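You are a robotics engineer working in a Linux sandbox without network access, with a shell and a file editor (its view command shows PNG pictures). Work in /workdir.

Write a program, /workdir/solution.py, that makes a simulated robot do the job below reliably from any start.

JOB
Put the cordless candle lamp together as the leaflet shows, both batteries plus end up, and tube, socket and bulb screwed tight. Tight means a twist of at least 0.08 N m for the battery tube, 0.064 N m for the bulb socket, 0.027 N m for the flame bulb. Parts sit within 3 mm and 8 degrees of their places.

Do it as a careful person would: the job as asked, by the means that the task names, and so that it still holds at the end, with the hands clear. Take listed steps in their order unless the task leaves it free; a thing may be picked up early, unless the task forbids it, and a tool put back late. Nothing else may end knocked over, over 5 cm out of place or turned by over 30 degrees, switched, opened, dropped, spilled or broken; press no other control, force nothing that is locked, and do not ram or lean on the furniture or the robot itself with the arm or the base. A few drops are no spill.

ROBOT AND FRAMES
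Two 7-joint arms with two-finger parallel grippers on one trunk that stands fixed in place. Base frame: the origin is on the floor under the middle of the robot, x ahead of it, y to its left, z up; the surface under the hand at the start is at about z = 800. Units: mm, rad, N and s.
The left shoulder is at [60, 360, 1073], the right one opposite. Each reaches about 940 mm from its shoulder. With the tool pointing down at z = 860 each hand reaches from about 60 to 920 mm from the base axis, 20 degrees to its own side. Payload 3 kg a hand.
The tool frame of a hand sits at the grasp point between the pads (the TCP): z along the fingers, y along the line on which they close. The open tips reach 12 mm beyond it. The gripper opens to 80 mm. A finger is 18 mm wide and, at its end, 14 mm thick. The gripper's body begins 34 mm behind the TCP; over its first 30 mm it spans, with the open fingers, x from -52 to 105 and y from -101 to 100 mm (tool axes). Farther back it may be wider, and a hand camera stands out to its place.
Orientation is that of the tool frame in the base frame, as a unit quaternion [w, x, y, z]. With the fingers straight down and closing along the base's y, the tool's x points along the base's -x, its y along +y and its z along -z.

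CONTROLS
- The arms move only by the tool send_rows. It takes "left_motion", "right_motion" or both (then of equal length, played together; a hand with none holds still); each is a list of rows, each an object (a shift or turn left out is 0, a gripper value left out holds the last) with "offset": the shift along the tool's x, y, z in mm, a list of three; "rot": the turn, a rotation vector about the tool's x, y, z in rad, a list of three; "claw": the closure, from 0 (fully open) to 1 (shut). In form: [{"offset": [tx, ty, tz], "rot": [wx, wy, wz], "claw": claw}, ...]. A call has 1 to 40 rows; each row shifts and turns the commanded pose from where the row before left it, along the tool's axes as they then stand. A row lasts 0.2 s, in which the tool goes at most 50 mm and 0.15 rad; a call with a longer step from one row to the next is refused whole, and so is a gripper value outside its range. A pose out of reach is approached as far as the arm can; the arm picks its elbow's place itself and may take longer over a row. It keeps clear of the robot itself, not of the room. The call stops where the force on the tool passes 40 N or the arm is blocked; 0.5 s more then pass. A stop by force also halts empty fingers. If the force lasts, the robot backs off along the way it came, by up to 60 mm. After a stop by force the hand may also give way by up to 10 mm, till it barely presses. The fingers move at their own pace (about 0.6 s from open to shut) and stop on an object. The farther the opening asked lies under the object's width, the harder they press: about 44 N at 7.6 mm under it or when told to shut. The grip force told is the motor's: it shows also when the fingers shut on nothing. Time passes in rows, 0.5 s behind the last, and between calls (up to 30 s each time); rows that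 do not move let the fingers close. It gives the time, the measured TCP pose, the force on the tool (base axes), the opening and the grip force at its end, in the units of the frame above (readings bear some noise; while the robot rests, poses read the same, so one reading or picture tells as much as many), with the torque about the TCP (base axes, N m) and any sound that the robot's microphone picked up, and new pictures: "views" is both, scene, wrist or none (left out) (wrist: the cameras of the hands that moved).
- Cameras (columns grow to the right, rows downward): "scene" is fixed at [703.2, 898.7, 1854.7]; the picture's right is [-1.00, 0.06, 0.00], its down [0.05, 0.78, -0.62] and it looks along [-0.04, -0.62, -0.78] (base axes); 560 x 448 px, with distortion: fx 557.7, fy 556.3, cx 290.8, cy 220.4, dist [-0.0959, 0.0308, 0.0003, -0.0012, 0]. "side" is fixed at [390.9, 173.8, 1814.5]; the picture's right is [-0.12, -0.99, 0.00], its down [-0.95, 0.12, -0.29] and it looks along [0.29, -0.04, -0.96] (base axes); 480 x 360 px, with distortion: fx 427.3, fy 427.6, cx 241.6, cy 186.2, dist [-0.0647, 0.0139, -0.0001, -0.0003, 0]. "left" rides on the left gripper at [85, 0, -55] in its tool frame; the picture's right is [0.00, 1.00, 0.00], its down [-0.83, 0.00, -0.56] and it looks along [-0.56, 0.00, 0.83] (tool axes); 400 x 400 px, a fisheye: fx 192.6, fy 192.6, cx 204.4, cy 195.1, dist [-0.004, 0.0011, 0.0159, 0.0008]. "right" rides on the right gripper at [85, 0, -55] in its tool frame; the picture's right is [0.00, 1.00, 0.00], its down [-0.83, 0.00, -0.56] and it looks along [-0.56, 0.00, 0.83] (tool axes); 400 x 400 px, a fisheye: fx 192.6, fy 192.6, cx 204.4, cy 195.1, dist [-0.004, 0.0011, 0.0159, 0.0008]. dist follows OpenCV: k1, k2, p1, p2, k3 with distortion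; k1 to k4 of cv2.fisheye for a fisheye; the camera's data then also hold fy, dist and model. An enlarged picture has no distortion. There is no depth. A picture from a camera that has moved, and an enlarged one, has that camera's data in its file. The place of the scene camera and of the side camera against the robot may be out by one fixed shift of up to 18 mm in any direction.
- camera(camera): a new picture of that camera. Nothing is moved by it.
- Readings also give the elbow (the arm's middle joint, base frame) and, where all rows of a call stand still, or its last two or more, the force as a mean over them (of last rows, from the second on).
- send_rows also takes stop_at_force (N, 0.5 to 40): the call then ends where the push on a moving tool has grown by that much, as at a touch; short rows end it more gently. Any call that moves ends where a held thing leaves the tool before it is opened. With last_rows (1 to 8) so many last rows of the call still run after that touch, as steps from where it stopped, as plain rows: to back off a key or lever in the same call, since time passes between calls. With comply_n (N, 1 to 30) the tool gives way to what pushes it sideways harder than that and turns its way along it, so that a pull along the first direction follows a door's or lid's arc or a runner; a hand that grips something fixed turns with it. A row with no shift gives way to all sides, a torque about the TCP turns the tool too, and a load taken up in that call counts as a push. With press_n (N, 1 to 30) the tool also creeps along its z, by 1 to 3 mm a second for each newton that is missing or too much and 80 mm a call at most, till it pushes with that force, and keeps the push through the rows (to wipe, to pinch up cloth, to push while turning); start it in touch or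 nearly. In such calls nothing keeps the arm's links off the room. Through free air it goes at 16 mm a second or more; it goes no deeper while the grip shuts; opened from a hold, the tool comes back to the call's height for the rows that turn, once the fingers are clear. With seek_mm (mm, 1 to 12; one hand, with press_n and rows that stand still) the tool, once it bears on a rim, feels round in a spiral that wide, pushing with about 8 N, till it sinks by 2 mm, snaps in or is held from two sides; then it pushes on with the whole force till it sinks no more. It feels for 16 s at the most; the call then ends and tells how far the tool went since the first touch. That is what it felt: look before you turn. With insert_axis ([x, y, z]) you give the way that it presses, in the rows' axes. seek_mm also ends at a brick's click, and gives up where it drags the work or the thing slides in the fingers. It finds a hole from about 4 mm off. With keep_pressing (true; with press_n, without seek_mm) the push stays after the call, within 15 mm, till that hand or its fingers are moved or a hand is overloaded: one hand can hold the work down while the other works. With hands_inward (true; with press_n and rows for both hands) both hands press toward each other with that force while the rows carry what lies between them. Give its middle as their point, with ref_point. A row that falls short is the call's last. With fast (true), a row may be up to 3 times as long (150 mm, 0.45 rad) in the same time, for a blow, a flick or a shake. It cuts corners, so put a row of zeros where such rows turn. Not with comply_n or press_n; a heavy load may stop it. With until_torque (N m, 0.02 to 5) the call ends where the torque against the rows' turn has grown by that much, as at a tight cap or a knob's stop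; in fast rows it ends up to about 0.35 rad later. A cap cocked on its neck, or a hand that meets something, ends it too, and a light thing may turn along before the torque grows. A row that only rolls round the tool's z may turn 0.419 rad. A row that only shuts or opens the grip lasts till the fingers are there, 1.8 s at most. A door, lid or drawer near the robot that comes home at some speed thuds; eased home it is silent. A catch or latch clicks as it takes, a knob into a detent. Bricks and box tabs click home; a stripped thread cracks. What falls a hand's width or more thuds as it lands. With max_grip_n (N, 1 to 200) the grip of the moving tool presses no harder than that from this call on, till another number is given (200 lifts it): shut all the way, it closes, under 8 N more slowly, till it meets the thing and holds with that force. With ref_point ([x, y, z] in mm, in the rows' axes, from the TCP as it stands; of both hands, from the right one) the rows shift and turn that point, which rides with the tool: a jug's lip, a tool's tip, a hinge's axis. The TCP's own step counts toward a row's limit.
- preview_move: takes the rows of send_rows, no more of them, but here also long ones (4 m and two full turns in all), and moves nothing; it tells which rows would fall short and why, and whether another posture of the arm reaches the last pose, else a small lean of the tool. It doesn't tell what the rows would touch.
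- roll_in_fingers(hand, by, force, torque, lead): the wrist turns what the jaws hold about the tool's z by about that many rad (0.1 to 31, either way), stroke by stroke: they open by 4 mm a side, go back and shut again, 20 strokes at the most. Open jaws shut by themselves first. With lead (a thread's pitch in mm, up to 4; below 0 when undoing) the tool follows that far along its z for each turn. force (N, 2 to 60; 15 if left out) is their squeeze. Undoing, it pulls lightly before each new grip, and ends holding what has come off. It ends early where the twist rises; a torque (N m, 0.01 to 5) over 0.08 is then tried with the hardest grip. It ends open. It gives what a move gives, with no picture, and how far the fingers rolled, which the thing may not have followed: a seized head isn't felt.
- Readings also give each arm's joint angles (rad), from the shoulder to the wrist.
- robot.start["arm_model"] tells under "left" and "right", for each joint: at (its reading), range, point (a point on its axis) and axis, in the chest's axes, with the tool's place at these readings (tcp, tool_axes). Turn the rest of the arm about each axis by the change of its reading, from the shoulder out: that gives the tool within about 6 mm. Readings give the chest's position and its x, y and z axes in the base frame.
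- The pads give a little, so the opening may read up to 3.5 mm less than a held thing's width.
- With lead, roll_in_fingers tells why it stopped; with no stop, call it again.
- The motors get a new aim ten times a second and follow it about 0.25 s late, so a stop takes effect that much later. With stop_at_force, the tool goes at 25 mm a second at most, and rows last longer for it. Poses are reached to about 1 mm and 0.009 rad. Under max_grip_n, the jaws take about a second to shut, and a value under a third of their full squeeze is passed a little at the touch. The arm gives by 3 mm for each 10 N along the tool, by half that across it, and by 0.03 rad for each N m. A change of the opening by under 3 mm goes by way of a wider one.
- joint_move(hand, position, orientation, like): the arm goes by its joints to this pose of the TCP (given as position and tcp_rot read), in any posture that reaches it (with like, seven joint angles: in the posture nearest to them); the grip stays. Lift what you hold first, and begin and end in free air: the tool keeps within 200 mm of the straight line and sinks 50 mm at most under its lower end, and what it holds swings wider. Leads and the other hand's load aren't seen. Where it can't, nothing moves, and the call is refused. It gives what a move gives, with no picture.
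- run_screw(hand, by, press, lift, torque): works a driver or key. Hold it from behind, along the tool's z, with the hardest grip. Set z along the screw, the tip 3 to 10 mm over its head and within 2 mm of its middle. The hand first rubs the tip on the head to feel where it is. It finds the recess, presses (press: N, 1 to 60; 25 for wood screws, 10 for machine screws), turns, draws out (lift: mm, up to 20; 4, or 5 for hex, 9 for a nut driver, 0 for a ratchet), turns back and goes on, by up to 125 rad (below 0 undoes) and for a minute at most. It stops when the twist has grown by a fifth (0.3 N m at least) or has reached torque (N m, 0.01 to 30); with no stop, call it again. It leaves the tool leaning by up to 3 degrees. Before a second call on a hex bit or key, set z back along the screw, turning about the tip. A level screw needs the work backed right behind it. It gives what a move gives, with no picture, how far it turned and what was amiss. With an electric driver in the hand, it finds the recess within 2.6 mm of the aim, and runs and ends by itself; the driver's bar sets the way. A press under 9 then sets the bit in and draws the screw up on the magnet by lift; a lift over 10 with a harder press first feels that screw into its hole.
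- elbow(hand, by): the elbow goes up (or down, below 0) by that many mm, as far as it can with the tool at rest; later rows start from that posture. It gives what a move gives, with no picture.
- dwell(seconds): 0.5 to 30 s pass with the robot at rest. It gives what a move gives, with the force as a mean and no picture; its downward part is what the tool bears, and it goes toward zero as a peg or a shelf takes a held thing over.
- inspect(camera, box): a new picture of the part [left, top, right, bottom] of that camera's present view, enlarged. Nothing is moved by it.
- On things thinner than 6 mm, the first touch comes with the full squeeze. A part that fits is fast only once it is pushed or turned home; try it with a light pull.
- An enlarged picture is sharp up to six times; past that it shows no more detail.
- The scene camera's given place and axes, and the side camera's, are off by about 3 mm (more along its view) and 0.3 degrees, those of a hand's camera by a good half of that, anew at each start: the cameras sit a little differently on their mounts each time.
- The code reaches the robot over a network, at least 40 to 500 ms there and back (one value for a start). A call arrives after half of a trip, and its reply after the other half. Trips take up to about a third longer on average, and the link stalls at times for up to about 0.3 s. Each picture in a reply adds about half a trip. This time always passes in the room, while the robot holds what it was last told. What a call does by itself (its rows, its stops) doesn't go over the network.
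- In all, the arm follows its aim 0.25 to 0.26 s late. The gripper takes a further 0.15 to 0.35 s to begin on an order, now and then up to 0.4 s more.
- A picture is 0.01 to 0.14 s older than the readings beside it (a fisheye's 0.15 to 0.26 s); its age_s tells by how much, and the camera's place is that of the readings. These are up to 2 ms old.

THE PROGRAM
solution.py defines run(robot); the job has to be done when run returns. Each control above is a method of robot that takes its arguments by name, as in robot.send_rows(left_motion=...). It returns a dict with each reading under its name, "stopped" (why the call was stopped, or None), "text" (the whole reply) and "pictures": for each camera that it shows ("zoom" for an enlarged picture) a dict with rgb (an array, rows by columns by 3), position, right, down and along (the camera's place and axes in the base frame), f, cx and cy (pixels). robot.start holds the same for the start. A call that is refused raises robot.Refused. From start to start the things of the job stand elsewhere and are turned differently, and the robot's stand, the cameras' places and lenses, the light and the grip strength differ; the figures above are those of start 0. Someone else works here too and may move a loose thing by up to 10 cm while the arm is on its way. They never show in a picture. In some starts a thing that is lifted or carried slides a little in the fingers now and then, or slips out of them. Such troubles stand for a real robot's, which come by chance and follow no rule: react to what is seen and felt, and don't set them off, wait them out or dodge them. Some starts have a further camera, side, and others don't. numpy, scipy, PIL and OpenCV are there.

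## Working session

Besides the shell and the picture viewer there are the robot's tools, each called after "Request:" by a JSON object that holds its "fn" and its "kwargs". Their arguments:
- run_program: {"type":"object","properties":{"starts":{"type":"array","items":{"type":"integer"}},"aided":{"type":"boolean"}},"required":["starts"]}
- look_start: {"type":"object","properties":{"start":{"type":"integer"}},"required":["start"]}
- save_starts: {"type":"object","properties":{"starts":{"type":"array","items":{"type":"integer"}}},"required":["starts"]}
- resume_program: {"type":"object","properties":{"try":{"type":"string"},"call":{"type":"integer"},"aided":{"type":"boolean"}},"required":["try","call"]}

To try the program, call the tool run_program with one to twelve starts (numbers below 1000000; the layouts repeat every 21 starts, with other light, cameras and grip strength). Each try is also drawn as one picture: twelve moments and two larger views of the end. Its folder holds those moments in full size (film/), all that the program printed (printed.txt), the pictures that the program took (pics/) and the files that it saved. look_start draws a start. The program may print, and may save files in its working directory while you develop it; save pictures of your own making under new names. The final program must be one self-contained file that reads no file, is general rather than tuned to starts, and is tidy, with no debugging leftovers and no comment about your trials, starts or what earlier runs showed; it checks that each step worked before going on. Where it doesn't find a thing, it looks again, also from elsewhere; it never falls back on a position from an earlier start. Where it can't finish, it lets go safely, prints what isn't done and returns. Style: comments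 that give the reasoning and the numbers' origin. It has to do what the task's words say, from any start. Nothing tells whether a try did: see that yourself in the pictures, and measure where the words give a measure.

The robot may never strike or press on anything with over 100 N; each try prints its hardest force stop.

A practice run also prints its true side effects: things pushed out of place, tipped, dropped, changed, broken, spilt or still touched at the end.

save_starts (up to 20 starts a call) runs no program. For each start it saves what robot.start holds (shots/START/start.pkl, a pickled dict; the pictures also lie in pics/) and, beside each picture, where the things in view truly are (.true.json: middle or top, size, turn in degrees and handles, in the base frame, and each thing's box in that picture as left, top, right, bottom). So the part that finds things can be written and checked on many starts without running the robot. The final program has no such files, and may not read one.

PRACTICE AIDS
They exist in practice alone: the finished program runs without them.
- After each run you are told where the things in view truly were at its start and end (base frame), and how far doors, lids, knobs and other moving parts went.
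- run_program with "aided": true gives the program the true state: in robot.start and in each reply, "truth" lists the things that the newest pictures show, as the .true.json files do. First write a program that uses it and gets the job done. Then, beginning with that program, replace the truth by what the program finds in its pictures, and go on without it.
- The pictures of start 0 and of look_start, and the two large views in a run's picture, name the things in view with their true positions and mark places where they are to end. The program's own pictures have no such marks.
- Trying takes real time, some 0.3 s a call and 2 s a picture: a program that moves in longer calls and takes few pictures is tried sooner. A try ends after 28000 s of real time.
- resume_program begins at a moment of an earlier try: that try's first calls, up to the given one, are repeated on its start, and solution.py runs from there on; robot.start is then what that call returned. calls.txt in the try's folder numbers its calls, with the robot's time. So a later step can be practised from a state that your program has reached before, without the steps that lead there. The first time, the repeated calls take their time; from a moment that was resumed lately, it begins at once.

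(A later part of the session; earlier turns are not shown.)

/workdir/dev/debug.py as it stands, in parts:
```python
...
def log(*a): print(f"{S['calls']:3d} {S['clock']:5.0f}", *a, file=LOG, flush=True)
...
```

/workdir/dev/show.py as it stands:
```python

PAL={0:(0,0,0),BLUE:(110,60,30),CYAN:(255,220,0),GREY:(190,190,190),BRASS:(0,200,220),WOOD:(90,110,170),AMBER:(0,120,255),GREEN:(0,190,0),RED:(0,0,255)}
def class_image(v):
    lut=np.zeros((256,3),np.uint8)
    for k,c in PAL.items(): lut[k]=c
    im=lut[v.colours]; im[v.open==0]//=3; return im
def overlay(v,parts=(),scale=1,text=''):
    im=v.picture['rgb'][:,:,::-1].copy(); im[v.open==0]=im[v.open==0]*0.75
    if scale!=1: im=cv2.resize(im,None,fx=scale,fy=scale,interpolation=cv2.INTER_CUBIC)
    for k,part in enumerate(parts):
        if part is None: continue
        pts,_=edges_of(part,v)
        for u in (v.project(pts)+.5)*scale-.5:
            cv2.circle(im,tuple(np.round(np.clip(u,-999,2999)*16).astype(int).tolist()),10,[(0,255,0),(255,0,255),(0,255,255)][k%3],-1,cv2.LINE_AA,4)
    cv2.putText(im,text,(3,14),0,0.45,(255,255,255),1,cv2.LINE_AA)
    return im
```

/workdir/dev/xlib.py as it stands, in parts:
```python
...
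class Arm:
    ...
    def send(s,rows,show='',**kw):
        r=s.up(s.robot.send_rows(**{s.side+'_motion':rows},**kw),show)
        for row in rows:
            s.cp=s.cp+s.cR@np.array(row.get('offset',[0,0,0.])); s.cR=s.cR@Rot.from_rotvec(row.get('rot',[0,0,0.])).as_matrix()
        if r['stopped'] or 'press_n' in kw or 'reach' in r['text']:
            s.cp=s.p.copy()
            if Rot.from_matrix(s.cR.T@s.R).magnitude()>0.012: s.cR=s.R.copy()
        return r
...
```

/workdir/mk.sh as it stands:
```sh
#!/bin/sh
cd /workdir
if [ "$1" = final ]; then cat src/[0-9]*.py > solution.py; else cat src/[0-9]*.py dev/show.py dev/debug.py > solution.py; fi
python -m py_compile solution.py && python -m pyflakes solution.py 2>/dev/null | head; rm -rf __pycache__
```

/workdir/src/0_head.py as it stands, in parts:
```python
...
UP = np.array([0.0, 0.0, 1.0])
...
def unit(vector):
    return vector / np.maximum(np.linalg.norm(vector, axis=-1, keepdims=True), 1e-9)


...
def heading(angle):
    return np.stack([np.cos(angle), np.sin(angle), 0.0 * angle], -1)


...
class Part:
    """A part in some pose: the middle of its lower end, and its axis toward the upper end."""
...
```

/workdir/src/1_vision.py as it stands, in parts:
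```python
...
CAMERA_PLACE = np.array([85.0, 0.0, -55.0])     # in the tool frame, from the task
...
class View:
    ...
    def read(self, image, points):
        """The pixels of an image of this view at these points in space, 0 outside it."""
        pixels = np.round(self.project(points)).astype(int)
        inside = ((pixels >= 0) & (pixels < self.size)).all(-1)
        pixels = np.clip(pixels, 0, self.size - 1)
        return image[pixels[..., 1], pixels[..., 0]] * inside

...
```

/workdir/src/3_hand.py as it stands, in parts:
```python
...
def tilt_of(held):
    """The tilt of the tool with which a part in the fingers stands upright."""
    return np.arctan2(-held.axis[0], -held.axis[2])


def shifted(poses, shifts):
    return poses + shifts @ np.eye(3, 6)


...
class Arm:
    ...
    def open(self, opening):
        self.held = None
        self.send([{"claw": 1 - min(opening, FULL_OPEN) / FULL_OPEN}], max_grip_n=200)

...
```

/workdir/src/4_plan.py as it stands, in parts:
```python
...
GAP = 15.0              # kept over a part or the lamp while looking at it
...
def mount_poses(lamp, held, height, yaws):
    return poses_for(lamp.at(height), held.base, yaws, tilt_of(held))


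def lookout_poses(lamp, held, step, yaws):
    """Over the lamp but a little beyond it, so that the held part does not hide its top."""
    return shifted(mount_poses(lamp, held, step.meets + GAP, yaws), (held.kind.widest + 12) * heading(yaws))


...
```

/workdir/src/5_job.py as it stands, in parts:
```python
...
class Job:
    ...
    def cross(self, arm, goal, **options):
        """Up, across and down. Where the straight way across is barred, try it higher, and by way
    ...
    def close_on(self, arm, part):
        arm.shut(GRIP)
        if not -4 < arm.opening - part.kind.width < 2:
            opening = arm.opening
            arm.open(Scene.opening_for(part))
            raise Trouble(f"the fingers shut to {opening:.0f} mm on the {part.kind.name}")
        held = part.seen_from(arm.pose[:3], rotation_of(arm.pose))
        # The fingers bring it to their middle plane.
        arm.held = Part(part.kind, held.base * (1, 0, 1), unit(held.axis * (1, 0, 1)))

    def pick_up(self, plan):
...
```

Request:
{"fn": "run_program", "kwargs": {"starts": [2,7], "aided": true}}

```text
start 2: the program ran to its end; ended at 447 s after 211 calls; force stops 0; side effects: none; picture: runs/019_start2/film.png
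truly, at the start (base frame, mm): weighted lamp foot middle [726.0, 51.0, 820.0], turned -175.0 degrees; battery middle [662.0, -234.0, 825.0], turned -30.0 degrees; battery middle [820.0, -227.0, 825.0], turned -5.0 degrees; candle sleeve middle [767.0, -52.0, 848.0], turned -21.0 degrees; holly ring middle [723.0, 359.0, 808.0], turned 109.0 degrees; battery tube middle [636.0, 73.0, 860.0], turned -145.0 degrees; bulb socket middle [647.0, 175.0, 811.0], turned 56.0 degrees; flame bulb middle [684.0, -64.0, 829.0], turned 52.0 degrees; drilled parts block middle [730.0, -200.0, 810.0], turned -90.0 degrees
truly, at the end (base frame, mm): weighted lamp foot middle [728.0, 52.0, 820.0], turned 171.0 degrees; battery middle [728.0, 52.0, 923.0], turned 86.0 degrees; battery middle [728.0, 53.0, 873.0], turned 83.0 degrees; candle sleeve middle [729.0, 52.0, 892.0], turned 74.0 degrees; holly ring middle [729.0, 52.0, 852.0], turned 63.0 degrees; battery tube middle [728.0, 52.0, 890.0], turned -148.0 degrees; bulb socket middle [728.0, 52.0, 954.0], turned 45.0 degrees; flame bulb middle [728.0, 52.0, 984.0], turned 38.0 degrees
truly, parts that move: top wrapping sideboard drawer slides from 0 (shut) to 308 (open) mm: 0 at the start, 0 to 0 on the way, 0 at the end; right wrapping sideboard door turns from 0 (shut) to 108 (open) degrees: 0 at the start, 0 to 0 on the way, 0 at the end; middle wrapping sideboard drawer slides from 0 (shut) to 308 (open) mm: 0 at the start, 0 to 0 on the way, 0 at the end
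The lamp is together.
robot time 446 s, calls 211, real 554 s

start 7: the program ran to its end; ended at 329 s after 146 calls; force stops 0; side effects: none; picture: runs/019_start7/film.png
truly, at the start (base frame, mm): weighted lamp foot middle [810.0, -84.0, 820.0], turned 115.0 degrees; battery middle [709.0, -246.0, 825.0], turned -114.0 degrees; battery middle [667.0, -31.0, 825.0], turned -77.0 degrees; candle sleeve middle [907.0, -116.0, 848.0], turned 17.0 degrees; holly ring middle [707.0, 43.0, 808.0], turned 12.0 degrees; battery tube middle [869.0, -213.0, 860.0], turned -43.0 degrees; bulb socket middle [755.0, 113.0, 811.0], turned 96.0 degrees; flame bulb middle [680.0, -285.0, 829.0], turned -154.0 degrees; drilled parts block middle [780.0, -300.0, 810.0], turned -90.0 degrees
truly, at the end (base frame, mm): weighted lamp foot middle [724.0, -111.0, 820.0], turned -20.0 degrees; battery middle [684.0, -251.0, 807.0], turned -81.0 degrees; battery middle [725.0, -111.0, 873.0], turned -85.0 degrees; candle sleeve middle [907.0, -116.0, 848.0], turned 17.0 degrees; holly ring middle [707.0, 43.0, 808.0], turned 12.0 degrees; battery tube middle [724.0, -111.0, 890.0], turned -167.0 degrees; bulb socket middle [755.0, 113.0, 811.0], turned 96.0 degrees; flame bulb middle [680.0, -285.0, 829.0], turned -154.0 degrees
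truly, parts that move: top wrapping sideboard drawer slides from 0 (shut) to 308 (open) mm: 0 at the start, 0 to 0 on the way, 0 at the end; right wrapping sideboard door turns from 0 (shut) to 108 (open) degrees: 0 at the start, 0 to 0 on the way, 0 at the end
battery: the battery left the fingers
battery: no battery is to be seen
battery: no battery is to be seen
Not done: no battery is to be seen
robot time 328 s, calls 146, real 383 s
```

```bash
cd /workdir && grep -B9 -A1 "trouble in insert" runs/019_start7/log.txt | cut -c1-330; echo; grep "^.\{10\}#" runs/019_start2/log.txt | cut -c10-175 | sed 's/moved //; s/fit_//' | tail -37; grep "until_torque" runs/019_start2/log.txt | cut -c1-140 | sed "s/'press_n'//; s/'until_torque'//; s/00000000000[0-9]*//g" | tail -14; grep -c seek runs/019_start*/log.txt
```

```text
 99   242   . r n=12 {'views': 'wrist'} [ 707.9 -244.5  981.7] F [0.7 0.2 0.6] Tz 0.03 w 34.2 j7 -0.53 
 99   242 > grip right battery [707.84, -244.8, 846.0, 0.0, -0.0, 0.69]
100   245   . r n=8  [ 707.5 -244.9  877.3] F [-0.1 -0.3 -0.6] Tz 0.02 w 34.2 j7 -0.54 
101   245 #20 v23 fit_place battery moved [ 1.4 -0.9  0. ] s=0.60 like=0.91/1.00 err [0.3 0.3 0. ] tilt 0/0 local [-0.5 -1.3 77.5] 0.0
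102   247   . r n=4  [ 709.  -245.8  866.2] F [ 0.6 -0.8 -0.3] Tz 0.01 w 34.2 j7 -0.54 
103   250   . r n=6 {'stop_at_force': 4.0} [ 709.  -245.8  846.2] F [-0.1 -0.7  0.6] Tz 0.03 w 34.2 j7 -0.54 
104   251   . r n=1 {'max_grip_n': 30.0} [ 709.  -245.8  846.3] F [0.  0.  0.6] Tz -0.04 w 12.9 j7 -0.54 
104   251 > insert right battery
106   254   . r n=20  [ 708.8 -245.8 1006.8] F [-0.6  0.2  0.1] Tz 0.01 w 0.1 j7 -0.54 ['stopped in row 8 (right hand): the held thing left the tool; the commanded pose is now the measured one']
106   254 ! trouble in insert the battery left the fingers
106   254 ! trouble in add the battery left the fingers

 #6 v12 slide battery tube [0.  0.  0.1] s=0.52 like=0.33/1.00 err [-0.3  0.6  0.1] tilt 0/0 local [  1.8   1.  146.6] 0.4
 #7 v14 place battery [ 1.3 -1.1  0. ] s=0.55 like=0.92/1.00 err [-0.2  0.8  0. ] tilt 0/0 local [ 0.1 -1.6 77.6] 0.0
 #8 v15 slide battery [-0.   0.  -0.1] s=0.60 like=0.89/0.84 err [-0.9 -0.1  0.5] tilt 0/0 local [-0.5 -0.  46.3] -0.0
 #9 v15 swing battery [ 0.1 -0.  -0.1] s=0.60 like=0.88/0.84 err [-0.9 -0.1  0.5] tilt 0/0 local [-0.4  0.  46.3] 0.1
 #10 v15 place lamp [-0.9 -0.1  0. ] s=0.66 like=0.90/0.75 err [-1.2  0.5  0. ] tilt 0/0 local [ 19.2   0.2 211.7] 0.1
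 #11 v16 place lamp [-0.2  0.3  0. ] s=0.58 like=0.82/1.00 err [-0.7  0.4  0. ] tilt 0/0 local [ -1.4   0.7 176.7] -0.2
 #12 v16 slide battery [0. 0. 0.] s=0.00 like=0.11/1.00 err [-0.7 -0.6  0. ] tilt 0/0 local [ -1.2   0.4 128.7] -0.2
 #13 v18 place battery [ 0.2 -0.7  0. ] s=0.60 like=0.89/1.00 err [ 0.5 -0.3  0. ] tilt 0/0 local [ 0.3 -0.2 78. ] 0.1
 #14 v19 slide battery [ 0.  -0.   0.6] s=0.61 like=0.88/0.83 err [0.4 0.4 1.1] tilt 0/1 local [-0.1 -0.  45. ] 0.1
 #15 v19 swing battery [-0.3  0.2  0.6] s=0.62 like=0.88/0.83 err [0.3 0.5 1.2] tilt 1/1 local [-0.4 -0.  45. ] -0.4
 #16 v19 place lamp [0.1 0.1 0. ] s=0.66 like=0.91/0.78 err [-0.6  0.5  0. ] tilt 0/0 local [ 19.5  -0.4 210.1] 0.1
 #17 v20 place lamp [ 0.3 -0.2  0. ] s=0.57 like=0.81/1.00 err [-0.5  0.4  0. ] tilt 0/0 local [  2.2   1.4 176.9] 0.5
 #18 v20 slide battery [0.  0.  5.6] s=0.44 like=0.11/1.00 err [-0.5  0.4  5.6] tilt 0/0 local [ 1.2  0.9 73.4] 0.5
 #19 v22 place candle sleeve [-0.5 -1.2  0. ] s=0.57 like=0.90/1.00 err [-0.3 -0.2  0. ] tilt 0/0 local [  0.5   0.2 123.1] 0.2
 #20 v23 slide candle sleeve [0.  0.  0.4] s=0.68 like=0.90/0.92 err [-0.1 -0.7  1.1] tilt 0/0 local [-0.2 -0.  86.5] -0.1
 #21 v23 swing candle sleeve [-0.7 -0.   0.5] s=0.69 like=0.88/0.92 err [-0.3 -0.7  1.2] tilt 1/0 local [-0.9 -0.  86.4] -0.6
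 #22 v23 place lamp [ 0.  -0.3  0. ] s=0.51 like=0.84/0.92 err [-0.5  0.1  0. ] tilt 0/0 local [ 24.7  -0.5 251.5] 0.1
 #23 v24 place lamp [-1.2 -0.1  0. ] s=0.56 like=0.81/1.00 err [-0.7 -0.7  0. ] tilt 0/0 local [ -2.    0.1 177.2] -0.4
 #24 v24 slide candle sleeve [0.  0.  1.7] s=0.57 like=0.89/1.00 err [-0.7 -0.7  1.7] tilt 0/0 local [ -1.7   0.  131.5] -0.4
 #25 v26 place holly ring [-0.1 -0.6  0. ] s=0.42 like=0.87/1.00 err [ 0.1 -0.1 -0.7] tilt 0/0 local [-0.6  0.1 42.2] 0.1
 #26 v27 slide holly ring [0.  0.  0.2] s=0.33 like=0.89/0.72 err [ 0.1  0.  -0.8] tilt 0/0 local [ 0.3 -0.  13.3] 0.1
 #27 v27 swing holly ring [ 0.1 -0.3  0.2] s=0.38 like=0.87/0.72 err [ 0.1 -0.  -0.8] tilt 2/0 local [-0.  -0.  13.3] -1.7
 #28 v27 place lamp [0.6 0.8 0. ] s=0.54 like=0.72/0.92 err [-0.1  0.1  0. ] tilt 0/0 local [ 38.2   1.8 179. ] 0.2
 #29 v28 place lamp [-0.6 -0.2  0. ] s=0.60 like=0.95/1.00 err [-0.1 -0.4  0. ] tilt 0/0 local [ -0.2  -0.6 176.3] -0.1
 #30 v28 slide holly ring [ 0.   0.  -0.4] s=0.47 like=0.85/1.00 err [-1.1 -0.4 -1.1] tilt 0/0 local [ -0.1  -0.4 132.7] -0.1
 #31 v30 place bulb socket [0.  0.3 0. ] s=0.56 like=0.87/1.00 err [0.8 0.6 0. ] tilt 0/0 local [ 0.6  0.5 48.4] -0.2
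 #32 v31 slide bulb socket [ 0.  -0.   0.7] s=0.55 like=0.98/0.71 err [ 0.6 -0.1  0.3] tilt 0/0 local [ 0.2 -0.  12.4] 0.3
 #33 v31 swing bulb socket [ 0.  -0.1  0.8] s=0.55 like=0.98/0.77 err [ 0.6 -0.1  0.4] tilt 0/0 local [ 0.2  0.  12.3] -0.2
 #34 v31 place lamp [-0.1  0.4  0. ] s=0.56 like=0.94/0.84 err [-0.2  0.   0. ] tilt 0/0 local [ 26.9  -0.3 177.6] 0.3
 #35 v32 place lamp [-1.3  0.1  0. ] s=0.64 like=0.92/1.00 err [-0.  -0.5  0. ] tilt 0/0 local [  3.6   1.3 191.5] 0.4
 #36 v32 slide bulb socket [0. 0. 0.] s=0.64 like=0.89/1.00 err [-0.  -0.5  0. ] tilt 0/0 local [ 2.6  0.5 48.5] 0.4
 #37 v34 place flame bulb [-1.1 -0.1  0. ] s=0.52 like=0.87/1.00 err [0.4 0.1 0.5] tilt 0/0 local [-0.6 -2.2 84.9] -0.1
 #38 v35 slide flame bulb [ 0.  -0.   0.3] s=0.67 like=0.84/0.84 err [-0.2  0.6 -0.3] tilt 0/0 local [ 0.2  0.  29.5] -0.1
 #39 v35 swing flame bulb [-0.4  1.3  0.8] s=0.67 like=0.79/0.84 err [-0.2  0.4  0.2] tilt 3/0 local [ 1.6  0.  29. ] 3.0
 #40 v35 place lamp [-0.1  0.3  0. ] s=0.61 like=0.85/0.90 err [-0.1 -0.1  0. ] tilt 0/0 local [ 22.9  -1.  208.8] -0.3
 #41 v36 place lamp [1.1 0.1 0. ] s=0.64 like=0.81/1.00 err [0.6 0.2 0. ] tilt 0/0 local [  1.1   0.2 240.4] 0.3
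 #42 v36 slide flame bulb [ 0.   0.  -0.6] s=0.63 like=0.57/1.00 err [ 0.6  0.2 -0.6] tilt 0/0 local [ 0.3  0.5 86.5] 0.3
 55   117   . l n=14 {: 12.6, : 0.15} [726.1  50.2 939.5] F [-1.7 -1.3  0.2] Tz 0.00 w 18.6 j7 0.61 ['
 56   118   . l n=11 {: 12.6, : 0.15} [727.1  51.2 939.4] F [-0.7  0.4  0.1] Tz -0.02 w 18.6 j7 0.38 [
146   303   . l n=8 {: 10.68, : 0.134} [726.7  51.6 958.4] F [-3.3  1.5 10.8] Tz -0.02 w 25.2 j7 -3.10 
151   316   . l n=14 {: 10.68, : 0.134} [727.3  51.2 959.1] F [-3.2  1.8 11.3] Tz 0.00 w 24.8 j7 -3.09 
156   329   . l n=14 {: 10.68, : 0.134} [727.   51.9 958.3] F [-2.8  1.7  9.6] Tz 0.02 w 25.1 j7 -3.07 
161   342   . l n=14 {: 10.68, : 0.134} [727.7  51.3 956.9] F [-3.   2.  10.8] Tz -0.02 w 25.1 j7 -3.07 
166   353   . l n=14 {: 10.68, : 0.134} [728.7  51.8 955.7] F [-0.4 -0.4 -0.8] Tz 0.10 w 25.5 j7 0.60 ['stopped in ro
167   354   . l n=11 {: 10.68, : 0.134} [729.3  51.4 955.2] F [ 0.1  0.4 -0.4] Tz -0.12 w 25.4 j7 0.40 ['stopped in r
185   387   . l n=7 {: 6.24, : 0.097} [728.   51.5 989. ] F [-0.6 -0.4  5.6] Tz 0.04 w 19.8 j7 -3.09 
190   400   . l n=14 {: 6.24, : 0.097} [726.9  51.8 987. ] F [ 0.1 -1.5  3.8] Tz 0.02 w 19.6 j7 -3.08 
195   412   . l n=14 {: 6.24, : 0.097} [727.1  51.7 986.3] F [-1.2  1.   5.7] Tz -0.02 w 19.9 j7 -3.08 
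200   425   . l n=14 {: 6.24, : 0.097} [727.1  52.  985. ] F [-1.4 -0.6  6.1] Tz 0.00 w 19.7 j7 -3.08 
205   435   . l n=14 {: 6.24, : 0.097} [728.1  51.7 984. ] F [ 0.7 -1.2  0. ] Tz 0.03 w 19.4 j7 0.42 ['stopped in row
206   437   . l n=11 {: 6.24, : 0.097} [728.3  51.7 983.9] F [ 0.9 -0.2 -0.1] Tz 0.01 w 19.4 j7 0.24 ['stopped in row
runs/019_start2/log.txt:0
runs/019_start7/log.txt:0
```

```bash
cd /workdir && python - <<'EOF'
p=open('src/5_job.py').read()
p=p.replace('''        # The fingers bring it to their middle plane.
        arm.held = Part(part.kind, held.base * (1, 0, 1), unit(held.axis * (1, 0, 1)))
''','''        # The fingers bring it to their middle plane, and a slim part into the groove next to it.
        arm.held = Part(part.kind, held.base * (1, 0, 1), unit(held.axis * (1, 0, 1)))
        if abs(tilt_of(held)) < 0.03:
            arm.held = Part(part.kind, held.base * (part.kind.width > 30, 0, 1), -UP)
''')
open('src/5_job.py','w').write(p)
p=open('src/4_plan.py').read()
p=p.replace('''    return shifted(mount_poses(lamp, held, step.meets + GAP, yaws), (held.kind.widest + 12) * heading(yaws))''','''    camera_side = np.sign(np.cross(held.axis, CAMERA_PLACE - held.base)[1])
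    return shifted(mount_poses(lamp, held, step.meets + GAP, yaws), -camera_side * (held.kind.widest + 12) * heading(yaws))''')
open('src/4_plan.py','w').write(p)
import numpy as np
print(np.cross([0,0,-1],np.array([85,0,-55])-[0,0,46])[1])
EOF
./mk.sh; cat > tmp/sum.py <<'EOF'
import sys,glob,re
for d in sorted(glob.glob('/workdir/runs/'+sys.argv[1])):
    L=open(d+'/log.txt').read().splitlines(); out=[]
    for i,l in enumerate(L):
        if 'trouble in' in l and (i+1==len(L) or 'trouble in' not in L[i+1]): out.append(l[:3].strip()+':'+l.split('trouble in ')[1][:70])
        if 'seek_mm' in l: out.append(l[:3].strip()+':seek'+(re.findall(r'touch: (\[.*?\])',l) or [''])[0])
        if 'left the tool' in l: out.append(l[:3].strip()+':SLIP'+re.findall(r'(\[.*?\]) F',l)[0]+re.findall(r'row \d+',l)[0]+'/'+re.findall(r'n=(\d+)',l)[0])
        if 'heard' in l: out.append(l[:3].strip()+':'+re.findall(r'heard[^\'"]*',l)[0][:30])
        if 'preview' in l or 'REFUSED' in l: out.append(l[:3].strip()+':'+l[12:130])
        m=re.search(r'fit_slide (.*?) moved \[(.*?)\]',l)
        if m and abs(float(m[2].split()[2]))>2.5 and 'fit_place lamp' not in L[i-1] and 'fit_slide' not in L[i-1]: out.append(l[:3].strip()+f':slid {m[1]} {m[2].split()[2]}')
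        if re.search(r' spot .*\+0 ',l): out.append(l[:3].strip()+':'+l[10:70])
    print(d.split('/')[-1],L[-1][:9],' | '.join(out)[:int(sys.argv[2]) if len(sys.argv)>2 else 700])
EOF
```

```text
-85
```

Request:
{"fn": "run_program", "kwargs": {"starts": [63,64,66,67,69,71,74,75,76,77,80,81], "aided": true}}

```text
start 63: the program ran to its end; ended at 465 s after 217 calls; force stops 0; side effects: none; picture: runs/020_start63/film.png
truly, at the start (base frame, mm): weighted lamp foot middle [712.0, 7.0, 820.0], turned -61.0 degrees; battery middle [801.0, -183.0, 825.0], turned -78.0 degrees; battery middle [627.0, 112.0, 825.0], turned 124.0 degrees; candle sleeve middle [652.0, -123.0, 848.0], turned -138.0 degrees; holly ring middle [731.0, 353.0, 808.0], turned 167.0 degrees; battery tube middle [871.0, -24.0, 860.0], turned 111.0 degrees; bulb socket middle [633.0, 164.0, 811.0], turned 15.0 degrees; flame bulb middle [844.0, -326.0, 829.0], turned 154.0 degrees; drilled parts block middle [730.0, -250.0, 810.0], turned -90.0 degrees
truly, at the end (base frame, mm): weighted lamp foot middle [717.0, 8.0, 820.0], turned -78.0 degrees; battery middle [717.0, 8.0, 873.0], turned 92.0 degrees; candle sleeve middle [717.0, 7.0, 892.0], turned -146.0 degrees; holly ring middle [717.0, 8.0, 852.0], turned 90.0 degrees; battery tube middle [717.0, 8.0, 890.0], turned 11.0 degrees; bulb socket middle [717.0, 8.0, 954.0], turned -15.0 degrees; flame bulb middle [717.0, 8.0, 984.0], turned 168.0 degrees
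truly, parts that move: top wrapping sideboard drawer slides from 0 (shut) to 308 (open) mm: 0 at the start, 0 to 0 on the way, 0 at the end
The lamp is together.
robot time 465 s, calls 217, real 604 s

start 64: the program ran to its end; ended at 501 s after 236 calls; force stops 0; side effects: none; picture: runs/020_start64/film.png
truly, at the start (base frame, mm): weighted lamp foot middle [852.0, -233.0, 820.0], turned -132.0 degrees; battery middle [687.0, 152.0, 825.0], turned 176.0 degrees; battery middle [735.0, -36.0, 825.0], turned -37.0 degrees; candle sleeve middle [911.0, -36.0, 848.0], turned -117.0 degrees; holly ring middle [662.0, 295.0, 808.0], turned -124.0 degrees; battery tube middle [820.0, -112.0, 860.0], turned 97.0 degrees; bulb socket middle [656.0, 21.0, 811.0], turned -112.0 degrees; flame bulb middle [775.0, -20.0, 829.0], turned -28.0 degrees; leaflet middle [839.0, 270.0, 933.0], turned -90.0 degrees; drilled parts block middle [680.0, -250.0, 810.0], turned -90.0 degrees
truly, at the end (base frame, mm): weighted lamp foot middle [616.0, 191.0, 820.0], turned -56.0 degrees; battery middle [616.0, 191.0, 923.0], turned 50.0 degrees; battery middle [616.0, 191.0, 873.0], turned -135.0 degrees; candle sleeve middle [616.0, 191.0, 892.0], turned -27.0 degrees; holly ring middle [616.0, 190.0, 852.0], turned 137.0 degrees; battery tube middle [616.0, 191.0, 890.0], turned 64.0 degrees; bulb socket middle [616.0, 191.0, 954.0], turned -166.0 degrees; flame bulb middle [616.0, 191.0, 984.0], turned 36.0 degrees; tissue box middle [729.0, 652.0, 836.0], turned -72.0 degrees
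truly, parts that move: top wrapping sideboard drawer slides from 0 (shut) to 308 (open) mm: 0 at the start, 0 to 0 on the way, 0 at the end; middle wrapping sideboard drawer slides from 0 (shut) to 308 (open) mm: 0 at the start, 0 to 0 on the way, 0 at the end; right wrapping sideboard door turns from 0 (shut) to 108 (open) degrees: 0 at the start, 0 to 0 on the way, 0 at the end
The lamp is together.
robot time 501 s, calls 236, real 709 s

start 66: the program ran to its end; ended at 245 s after 134 calls; force stops 0; side effects: none; picture: runs/020_start66/film.png
truly, at the start (base frame, mm): weighted lamp foot middle [861.0, -317.0, 820.0], turned 85.0 degrees; battery middle [956.0, -198.0, 825.0], turned 152.0 degrees; battery middle [655.0, 26.0, 825.0], turned 101.0 degrees; candle sleeve middle [766.0, -112.0, 848.0], turned -88.0 degrees; holly ring middle [668.0, -128.0, 808.0], turned 73.0 degrees; battery tube middle [804.0, -187.0, 860.0], turned 105.0 degrees; bulb socket middle [657.0, 171.0, 811.0], turned -147.0 degrees; flame bulb middle [680.0, -34.0, 829.0], turned -93.0 degrees; leaflet middle [837.0, 186.0, 933.0], turned -83.0 degrees; drilled parts block middle [730.0, -300.0, 810.0], turned -90.0 degrees
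truly, at the end (base frame, mm): weighted lamp foot middle [837.0, -371.0, 820.0], turned 54.0 degrees; battery middle [956.0, -198.0, 825.0], turned 152.0 degrees; battery middle [837.0, -371.0, 873.0], turned 129.0 degrees; candle sleeve middle [766.0, -112.0, 848.0], turned -88.0 degrees; holly ring middle [668.0, -128.0, 808.0], turned 73.0 degrees; battery tube middle [837.0, -371.0, 890.0], turned 142.0 degrees; bulb socket middle [657.0, 171.0, 811.0], turned -147.0 degrees; flame bulb middle [680.0, -34.0, 829.0], turned -93.0 degrees
truly, parts that move: top wrapping sideboard drawer slides from 0 (shut) to 308 (open) mm: 0 at the start, 0 to 0 on the way, 0 at the end
battery: the right arm has no free way to [ 954. -197.  985.]
battery: the right arm has no free way to [ 953. -196.  985.]
battery: the right arm has no free way to [ 954. -197.  985.]
Not done: the right arm has no free way to [ 954. -197.  985.]
robot time 245 s, calls 134, real 391 s

start 67: the program ran to its end; ended at 511 s after 271 calls; force stops 0; side effects: none; picture: runs/020_start67/film.png
truly, at the start (base frame, mm): weighted lamp foot middle [607.0, -9.0, 820.0], turned 171.0 degrees; battery middle [693.0, -164.0, 825.0], turned -8.0 degrees; battery middle [568.0, -209.0, 825.0], turned -63.0 degrees; candle sleeve middle [645.0, -126.0, 848.0], turned 120.0 degrees; holly ring middle [725.0, -43.0, 808.0], turned -116.0 degrees; battery tube middle [851.0, -251.0, 860.0], turned 152.0 degrees; bulb socket middle [644.0, 299.0, 811.0], turned -10.0 degrees; flame bulb middle [838.0, -164.0, 829.0], turned -108.0 degrees; drilled parts block middle [680.0, -300.0, 810.0], turned -90.0 degrees; leaflet middle [811.0, 246.0, 933.0], turned -90.0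 degrees
truly, at the end (base frame, mm): weighted lamp foot middle [611.0, -5.0, 820.0], turned 162.0 degrees; battery middle [611.0, -5.0, 923.0], turned 60.0 degrees; battery middle [611.0, -5.0, 873.0], turned -58.0 degrees; candle sleeve middle [611.0, -6.0, 892.0], turned 115.0 degrees; holly ring middle [611.0, -6.0, 852.0], turned -90.0 degrees; battery tube middle [611.0, -5.0, 890.0], turned -142.0 degrees; bulb socket middle [611.0, -5.0, 954.0], turned -80.0 degrees; flame bulb middle [611.0, -5.0, 984.0], turned -50.0 degrees; drilled parts block middle [680.0, -300.0, 810.0], turned -90.0 degrees; tissue box middle [729.0, 601.0, 836.0], turned -72.0 degrees
truly, parts that move: top wrapping sideboard drawer slides from 0 (shut) to 308 (open) mm: 0 at the start, 0 to 0 on the way, 0 at the end; right wrapping sideboard door turns from 0 (shut) to 108 (open) degrees: 0 at the start, 0 to 0 on the way, 0 at the end; middle wrapping sideboard drawer slides from 0 (shut) to 308 (open) mm: 0 at the start, 0 to 0 on the way, 0 at the end
battery tube: the battery tube left the fingers
candle sleeve: the candle sleeve left the fingers
The lamp is together.
robot time 510 s, calls 271, real 684 s

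start 69: the program ran to its end; ended at 516 s after 230 calls; force stops 0; side effects: none; picture: runs/020_start69/film.png
truly, at the start (base frame, mm): weighted lamp foot middle [735.0, -35.0, 820.0], turned -103.0 degrees; battery middle [704.0, -122.0, 825.0], turned 40.0 degrees; battery middle [589.0, -131.0, 825.0], turned 53.0 degrees; candle sleeve middle [898.0, -271.0, 848.0], turned 92.0 degrees; holly ring middle [614.0, 38.0, 808.0], turned -36.0 degrees; battery tube middle [772.0, -159.0, 860.0], turned 86.0 degrees; bulb socket middle [598.0, 272.0, 811.0], turned 169.0 degrees; flame bulb middle [619.0, -319.0, 829.0], turned 161.0 degrees; leaflet middle [823.0, 269.0, 933.0], turned -93.0 degrees; drilled parts block middle [680.0, -250.0, 810.0], turned -90.0 degrees; tissue box middle [729.0, 651.0, 836.0], turned -72.0 degrees; top wrapping sideboard drawer middle [674.0, 300.0, 630.0], slid to 0.0 (shut 0.0, open 308.0)
truly, at the end (base frame, mm): weighted lamp foot middle [737.0, -35.0, 820.0], turned -113.0 degrees; battery middle [737.0, -35.0, 923.0], turned 32.0 degrees; battery middle [737.0, -34.0, 873.0], turned 40.0 degrees; candle sleeve middle [738.0, -35.0, 892.0], turned 143.0 degrees; holly ring middle [738.0, -34.0, 852.0], turned -53.0 degrees; battery tube middle [737.0, -35.0, 890.0], turned 86.0 degrees; bulb socket middle [737.0, -35.0, 954.0], turned 60.0 degrees; flame bulb middle [737.0, -35.0, 984.0], turned -124.0 degrees
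truly, parts that move: top wrapping sideboard drawer slides from 0 (shut) to 308 (open) mm: 0 at the start, 0 to 0 on the way, 0 at the end; right wrapping sideboard door turns from 0 (shut) to 108 (open) degrees: 0 at the start, 0 to 0 on the way, 0 at the end; middle wrapping sideboard drawer slides from 0 (shut) to 308 (open) mm: 0 at the start, 0 to 0 on the way, 0 at the end
battery: the battery does not go on
The lamp is together.
robot time 516 s, calls 230, real 733 s

start 71: the program ran to its end; ended at 505 s after 266 calls; force stops 0; side effects: lamp bulb is still touched; picture: runs/020_start71/film.png
truly, at the start (base frame, mm): weighted lamp foot middle [666.0, 190.0, 820.0], turned 109.0 degrees; battery middle [640.0, -273.0, 825.0], turned 1.0 degrees; battery middle [832.0, -403.0, 825.0], turned -54.0 degrees; candle sleeve middle [734.0, -130.0, 848.0], turned -22.0 degrees; holly ring middle [633.0, 2.0, 808.0], turned 136.0 degrees; battery tube middle [801.0, -154.0, 860.0], turned 170.0 degrees; bulb socket middle [731.0, -58.0, 811.0], turned 173.0 degrees; flame bulb middle [896.0, -165.0, 829.0], turned -177.0 degrees; drilled parts block middle [730.0, -350.0, 810.0], turned -90.0 degrees; leaflet middle [889.0, 170.0, 933.0], turned -90.0 degrees
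truly, at the end (base frame, mm): weighted lamp foot middle [656.0, -107.0, 820.0], turned 110.0 degrees; battery middle [656.0, -107.0, 923.0], turned 16.0 degrees; battery middle [656.0, -107.0, 873.0], turned -43.0 degrees; candle sleeve middle [656.0, -107.0, 892.0], turned 7.0 degrees; holly ring middle [656.0, -107.0, 852.0], turned 123.0 degrees; battery tube middle [656.0, -107.0, 890.0], turned 170.0 degrees; bulb socket middle [656.0, -107.0, 954.0], turned 87.0 degrees; flame bulb middle [446.0, -480.0, 1126.0], turned 21.0 degrees; drilled parts block middle [730.0, -350.0, 810.0], turned -90.0 degrees
truly, parts that move: top wrapping sideboard drawer slides from 0 (shut) to 308 (open) mm: 0 at the start, 0 to 0 on the way, 0 at the end; middle wrapping sideboard drawer slides from 0 (shut) to 308 (open) mm: 0 at the start, 0 to 0 on the way, 0 at the end; right wrapping sideboard door turns from 0 (shut) to 108 (open) degrees: 0 at the start, 0 to 0 on the way, 0 at the end
flame bulb: the fingers met something on the way down to the flame bulb
flame bulb: the right arm was stopped: stopped in row 3 (right hand): the arm was blocked (forearm on something outside); the commanded pose is now the measured one
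flame bulb: the right arm has no free way to [ 659.  -81. 1010.]
Not done: the right arm has no free way to [ 659.  -81. 1010.]
robot time 505 s, calls 266, real 729 s

start 74: the program ran to its end; ended at 529 s after 263 calls; force stops 0; side effects: none; picture: runs/020_start74/film.png
truly, at the start (base frame, mm): weighted lamp foot middle [696.0, -88.0, 820.0], turned -36.0 degrees; battery middle [824.0, -157.0, 825.0], turned 7.0 degrees; battery middle [583.0, -305.0, 825.0], turned 156.0 degrees; candle sleeve middle [775.0, -271.0, 848.0], turned -120.0 degrees; holly ring middle [599.0, 59.0, 808.0], turned -165.0 degrees; battery tube middle [867.0, -41.0, 860.0], turned 4.0 degrees; bulb socket middle [566.0, -17.0, 811.0], turned 25.0 degrees; flame bulb middle [583.0, -385.0, 829.0], turned -10.0 degrees; drilled parts block middle [680.0, -300.0, 810.0], turned -90.0 degrees; leaflet middle [833.0, 229.0, 933.0], turned -91.0 degrees
truly, at the end (base frame, mm): weighted lamp foot middle [703.0, -87.0, 820.0], turned -55.0 degrees; battery middle [703.0, -88.0, 923.0], turned 26.0 degrees; battery middle [703.0, -87.0, 873.0], turned 151.0 degrees; candle sleeve middle [702.0, -87.0, 892.0], turned -122.0 degrees; holly ring middle [701.0, -88.0, 852.0], turned 153.0 degrees; battery tube middle [703.0, -87.0, 890.0], turned 28.0 degrees; bulb socket middle [703.0, -87.0, 954.0], turned -5.0 degrees; flame bulb middle [703.0, -87.0, 984.0], turned 0.0 degrees; tissue box middle [729.0, 601.0, 836.0], turned -72.0 degrees; drilled parts block middle [680.0, -300.0, 810.0], turned -90.0 degrees
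truly, parts that move: top wrapping sideboard drawer slides from 0 (shut) to 308 (open) mm: 0 at the start, 0 to 0 on the way, 0 at the end; right wrapping sideboard door turns from 0 (shut) to 108 (open) degrees: 0 at the start, 0 to 0 on the way, 0 at the end
battery tube: the battery tube left the fingers
battery tube: the right arm has no free way to [869. -43. 994.]
The lamp is together.
robot time 529 s, calls 263, real 700 s

start 75: the program ran to its end; ended at 524 s after 255 calls; force stops 0; side effects: none; picture: runs/020_start75/film.png
truly, at the start (base frame, mm): weighted lamp foot middle [835.0, -158.0, 820.0], turned 31.0 degrees; battery middle [871.0, -306.0, 825.0], turned 73.0 degrees; battery middle [668.0, -86.0, 825.0], turned -111.0 degrees; candle sleeve middle [659.0, -172.0, 848.0], turned 111.0 degrees; holly ring middle [624.0, 236.0, 808.0], turned -113.0 degrees; battery tube middle [791.0, -318.0, 860.0], turned 143.0 degrees; bulb socket middle [625.0, -80.0, 811.0], turned -124.0 degrees; flame bulb middle [828.0, -386.0, 829.0], turned -48.0 degrees; drilled parts block middle [680.0, -350.0, 810.0], turned -90.0 degrees; leaflet middle [827.0, 142.0, 933.0], turned -90.0 degrees; tissue box middle [729.0, 552.0, 836.0], turned -72.0 degrees
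truly, at the end (base frame, mm): weighted lamp foot middle [622.0, 78.0, 820.0], turned 47.0 degrees; battery middle [622.0, 78.0, 923.0], turned 151.0 degrees; battery middle [622.0, 78.0, 873.0], turned -53.0 degrees; candle sleeve middle [623.0, 77.0, 892.0], turned 132.0 degrees; holly ring middle [622.0, 77.0, 852.0], turned -122.0 degrees; battery tube middle [622.0, 78.0, 890.0], turned -176.0 degrees; bulb socket middle [622.0, 78.0, 954.0], turned -107.0 degrees; flame bulb middle [622.0, 78.0, 984.0], turned 11.0 degrees; drilled parts block middle [680.0, -350.0, 810.0], turned -90.0 degrees; tissue box middle [729.0, 552.0, 836.0], turned -72.0 degrees
truly, parts that move: top wrapping sideboard drawer slides from 0 (shut) to 308 (open) mm: 0 at the start, 0 to 0 on the way, 0 at the end; middle wrapping sideboard drawer slides from 0 (shut) to 308 (open) mm: 0 at the start, 0 to 0 on the way, 0 at the end; right wrapping sideboard door turns from 0 (shut) to 108 (open) degrees: 0 at the start, 0 to 0 on the way, 0 at the end
candle sleeve: the candle sleeve left the fingers
The lamp is together.
robot time 524 s, calls 255, real 681 s

start 76: the program ran to its end; ended at 537 s after 239 calls; force stops 0; side effects: none; picture: runs/020_start76/film.png
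truly, at the start (base frame, mm): weighted lamp foot middle [645.0, 251.0, 820.0], turned 180.0 degrees; battery middle [584.0, -100.0, 825.0], turned 178.0 degrees; battery middle [611.0, -183.0, 825.0], turned 96.0 degrees; candle sleeve middle [828.0, -231.0, 848.0], turned 73.0 degrees; holly ring middle [596.0, -11.0, 808.0], turned 45.0 degrees; battery tube middle [847.0, -110.0, 860.0], turned -126.0 degrees; bulb socket middle [726.0, 56.0, 811.0], turned -13.0 degrees; flame bulb middle [765.0, 3.0, 829.0], turned 157.0 degrees; drilled parts block middle [680.0, -200.0, 810.0], turned -90.0 degrees; leaflet middle [821.0, 299.0, 933.0], turned -90.0 degrees
truly, at the end (base frame, mm): weighted lamp foot middle [638.0, 131.0, 820.0], turned 172.0 degrees; battery middle [638.0, 131.0, 873.0], turned -153.0 degrees; battery middle [638.0, 131.0, 923.0], turned 159.0 degrees; candle sleeve middle [638.0, 131.0, 892.0], turned 174.0 degrees; holly ring middle [638.0, 131.0, 852.0], turned 59.0 degrees; battery tube middle [638.0, 131.0, 890.0], turned -60.0 degrees; bulb socket middle [638.0, 131.0, 954.0], turned 0.0 degrees; flame bulb middle [638.0, 131.0, 984.0], turned 40.0 degrees
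truly, parts that move: top wrapping sideboard drawer slides from 0 (shut) to 308 (open) mm: 0 at the start, 0 to 0 on the way, 0 at the end; middle wrapping sideboard drawer slides from 0 (shut) to 308 (open) mm: 0 at the start, 0 to 0 on the way, 0 at the end; right wrapping sideboard door turns from 0 (shut) to 108 (open) degrees: 0 at the start, 0 to 0 on the way, 0 at the end
The lamp is together.
robot time 537 s, calls 239, real 767 s

start 77: the program ran to its end; ended at 487 s after 229 calls; force stops 0; side effects: none; picture: runs/020_start77/film.png
truly, at the start (base frame, mm): weighted lamp foot middle [632.0, -52.0, 820.0], turned 160.0 degrees; battery middle [728.0, -1.0, 825.0], turned 158.0 degrees; battery middle [564.0, -235.0, 825.0], turned -168.0 degrees; candle sleeve middle [862.0, -145.0, 848.0], turned -100.0 degrees; holly ring middle [610.0, 115.0, 808.0], turned -120.0 degrees; battery tube middle [593.0, -293.0, 860.0], turned -145.0 degrees; bulb socket middle [644.0, 277.0, 811.0], turned 166.0 degrees; flame bulb middle [735.0, -115.0, 829.0], turned 40.0 degrees; drilled parts block middle [680.0, -300.0, 810.0], turned -90.0 degrees; leaflet middle [785.0, 237.0, 933.0], turned -91.0 degrees
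truly, at the end (base frame, mm): weighted lamp foot middle [626.0, -14.0, 820.0], turned 135.0 degrees; battery middle [627.0, -14.0, 923.0], turned -50.0 degrees; battery middle [626.0, -14.0, 873.0], turned -173.0 degrees; candle sleeve middle [626.0, -14.0, 892.0], turned -63.0 degrees; holly ring middle [626.0, -13.0, 852.0], turned -90.0 degrees; battery tube middle [626.0, -14.0, 890.0], turned -139.0 degrees; bulb socket middle [626.0, -14.0, 954.0], turned 60.0 degrees; flame bulb middle [626.0, -14.0, 984.0], turned 34.0 degrees; drilled parts block middle [680.0, -300.0, 810.0], turned -90.0 degrees; tissue box middle [729.0, 601.0, 836.0], turned -72.0 degrees
truly, parts that move: top wrapping sideboard drawer slides from 0 (shut) to 308 (open) mm: 0 at the start, 0 to 0 on the way, 0 at the end; right wrapping sideboard door turns from 0 (shut) to 108 (open) degrees: 0 at the start, 0 to 0 on the way, 0 at the end; middle wrapping sideboard drawer slides from 0 (shut) to 308 (open) mm: 0 at the start, 0 to 0 on the way, 0 at the end
The lamp is together.
robot time 487 s, calls 229, real 770 s

start 80: the program ran to its end; ended at 484 s after 232 calls; force stops 0; side effects: none; picture: runs/020_start80/film.png
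truly, at the start (base frame, mm): weighted lamp foot middle [747.0, -35.0, 820.0], turned -28.0 degrees; battery middle [895.0, -56.0, 825.0], turned -39.0 degrees; battery middle [777.0, -218.0, 825.0], turned -74.0 degrees; candle sleeve middle [590.0, -208.0, 848.0], turned 5.0 degrees; holly ring middle [621.0, -69.0, 808.0], turned 23.0 degrees; battery tube middle [609.0, 105.0, 860.0], turned 60.0 degrees; bulb socket middle [686.0, 236.0, 811.0], turned 153.0 degrees; flame bulb middle [795.0, -258.0, 829.0], turned 160.0 degrees; leaflet middle [834.0, 265.0, 933.0], turned -90.0 degrees; drilled parts block middle [680.0, -250.0, 810.0], turned -90.0 degrees
truly, at the end (base frame, mm): weighted lamp foot middle [670.0, 21.0, 820.0], turned -16.0 degrees; battery middle [670.0, 21.0, 923.0], turned -10.0 degrees; battery middle [669.0, 21.0, 873.0], turned -86.0 degrees; candle sleeve middle [670.0, 21.0, 892.0], turned 19.0 degrees; holly ring middle [669.0, 21.0, 852.0], turned 24.0 degrees; battery tube middle [670.0, 21.0, 890.0], turned 61.0 degrees; bulb socket middle [670.0, 21.0, 954.0], turned 83.0 degrees; flame bulb middle [670.0, 21.0, 984.0], turned 178.0 degrees
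truly, parts that move: top wrapping sideboard drawer slides from 0 (shut) to 308 (open) mm: 0 at the start, 0 to 0 on the way, 0 at the end; right wrapping sideboard door turns from 0 (shut) to 108 (open) degrees: 0 at the start, 0 to 0 on the way, 0 at the end; middle wrapping sideboard drawer slides from 0 (shut) to 308 (open) mm: 0 at the start, 0 to 0 on the way, 0 at the end
The lamp is together.
robot time 484 s, calls 232, real 721 s

start 81: the program ran to its end; ended at 283 s after 147 calls; force stops 0; side effects: none; picture: runs/020_start81/film.png
truly, at the start (base frame, mm): weighted lamp foot middle [617.0, -104.0, 820.0], turned 34.0 degrees; battery middle [809.0, -402.0, 825.0], turned -114.0 degrees; battery middle [575.0, -310.0, 825.0], turned 150.0 degrees; candle sleeve middle [675.0, 4.0, 848.0], turned -47.0 degrees; holly ring middle [869.0, -97.0, 808.0], turned 103.0 degrees; battery tube middle [773.0, -94.0, 860.0], turned 73.0 degrees; bulb socket middle [668.0, 75.0, 811.0], turned -28.0 degrees; flame bulb middle [739.0, -40.0, 829.0], turned 89.0 degrees; leaflet middle [831.0, 215.0, 933.0], turned -92.0 degrees; drilled parts block middle [680.0, -300.0, 810.0], turned -90.0 degrees
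truly, at the end (base frame, mm): weighted lamp foot middle [618.0, -104.0, 820.0], turned 38.0 degrees; battery middle [550.0, -295.0, 807.0], turned -106.0 degrees; candle sleeve middle [675.0, 4.0, 848.0], turned -47.0 degrees; holly ring middle [869.0, -97.0, 808.0], turned 103.0 degrees; battery tube middle [618.0, -104.0, 890.0], turned 81.0 degrees; bulb socket middle [668.0, 75.0, 811.0], turned -28.0 degrees; flame bulb middle [739.0, -40.0, 829.0], turned 89.0 degrees; tissue box middle [729.0, 602.0, 836.0], turned -72.0 degrees; drilled parts block middle [680.0, -300.0, 810.0], turned -90.0 degrees
truly, parts that move: right wrapping sideboard door turns from 0 (shut) to 108 (open) degrees: 0 at the start, 0 to 0 on the way, 0 at the end
battery: the battery left the fingers
battery: no battery is to be seen
battery: no battery is to be seen
battery: no battery is to be seen
Not done: no battery is to be seen
robot time 283 s, calls 147, real 474 s
```

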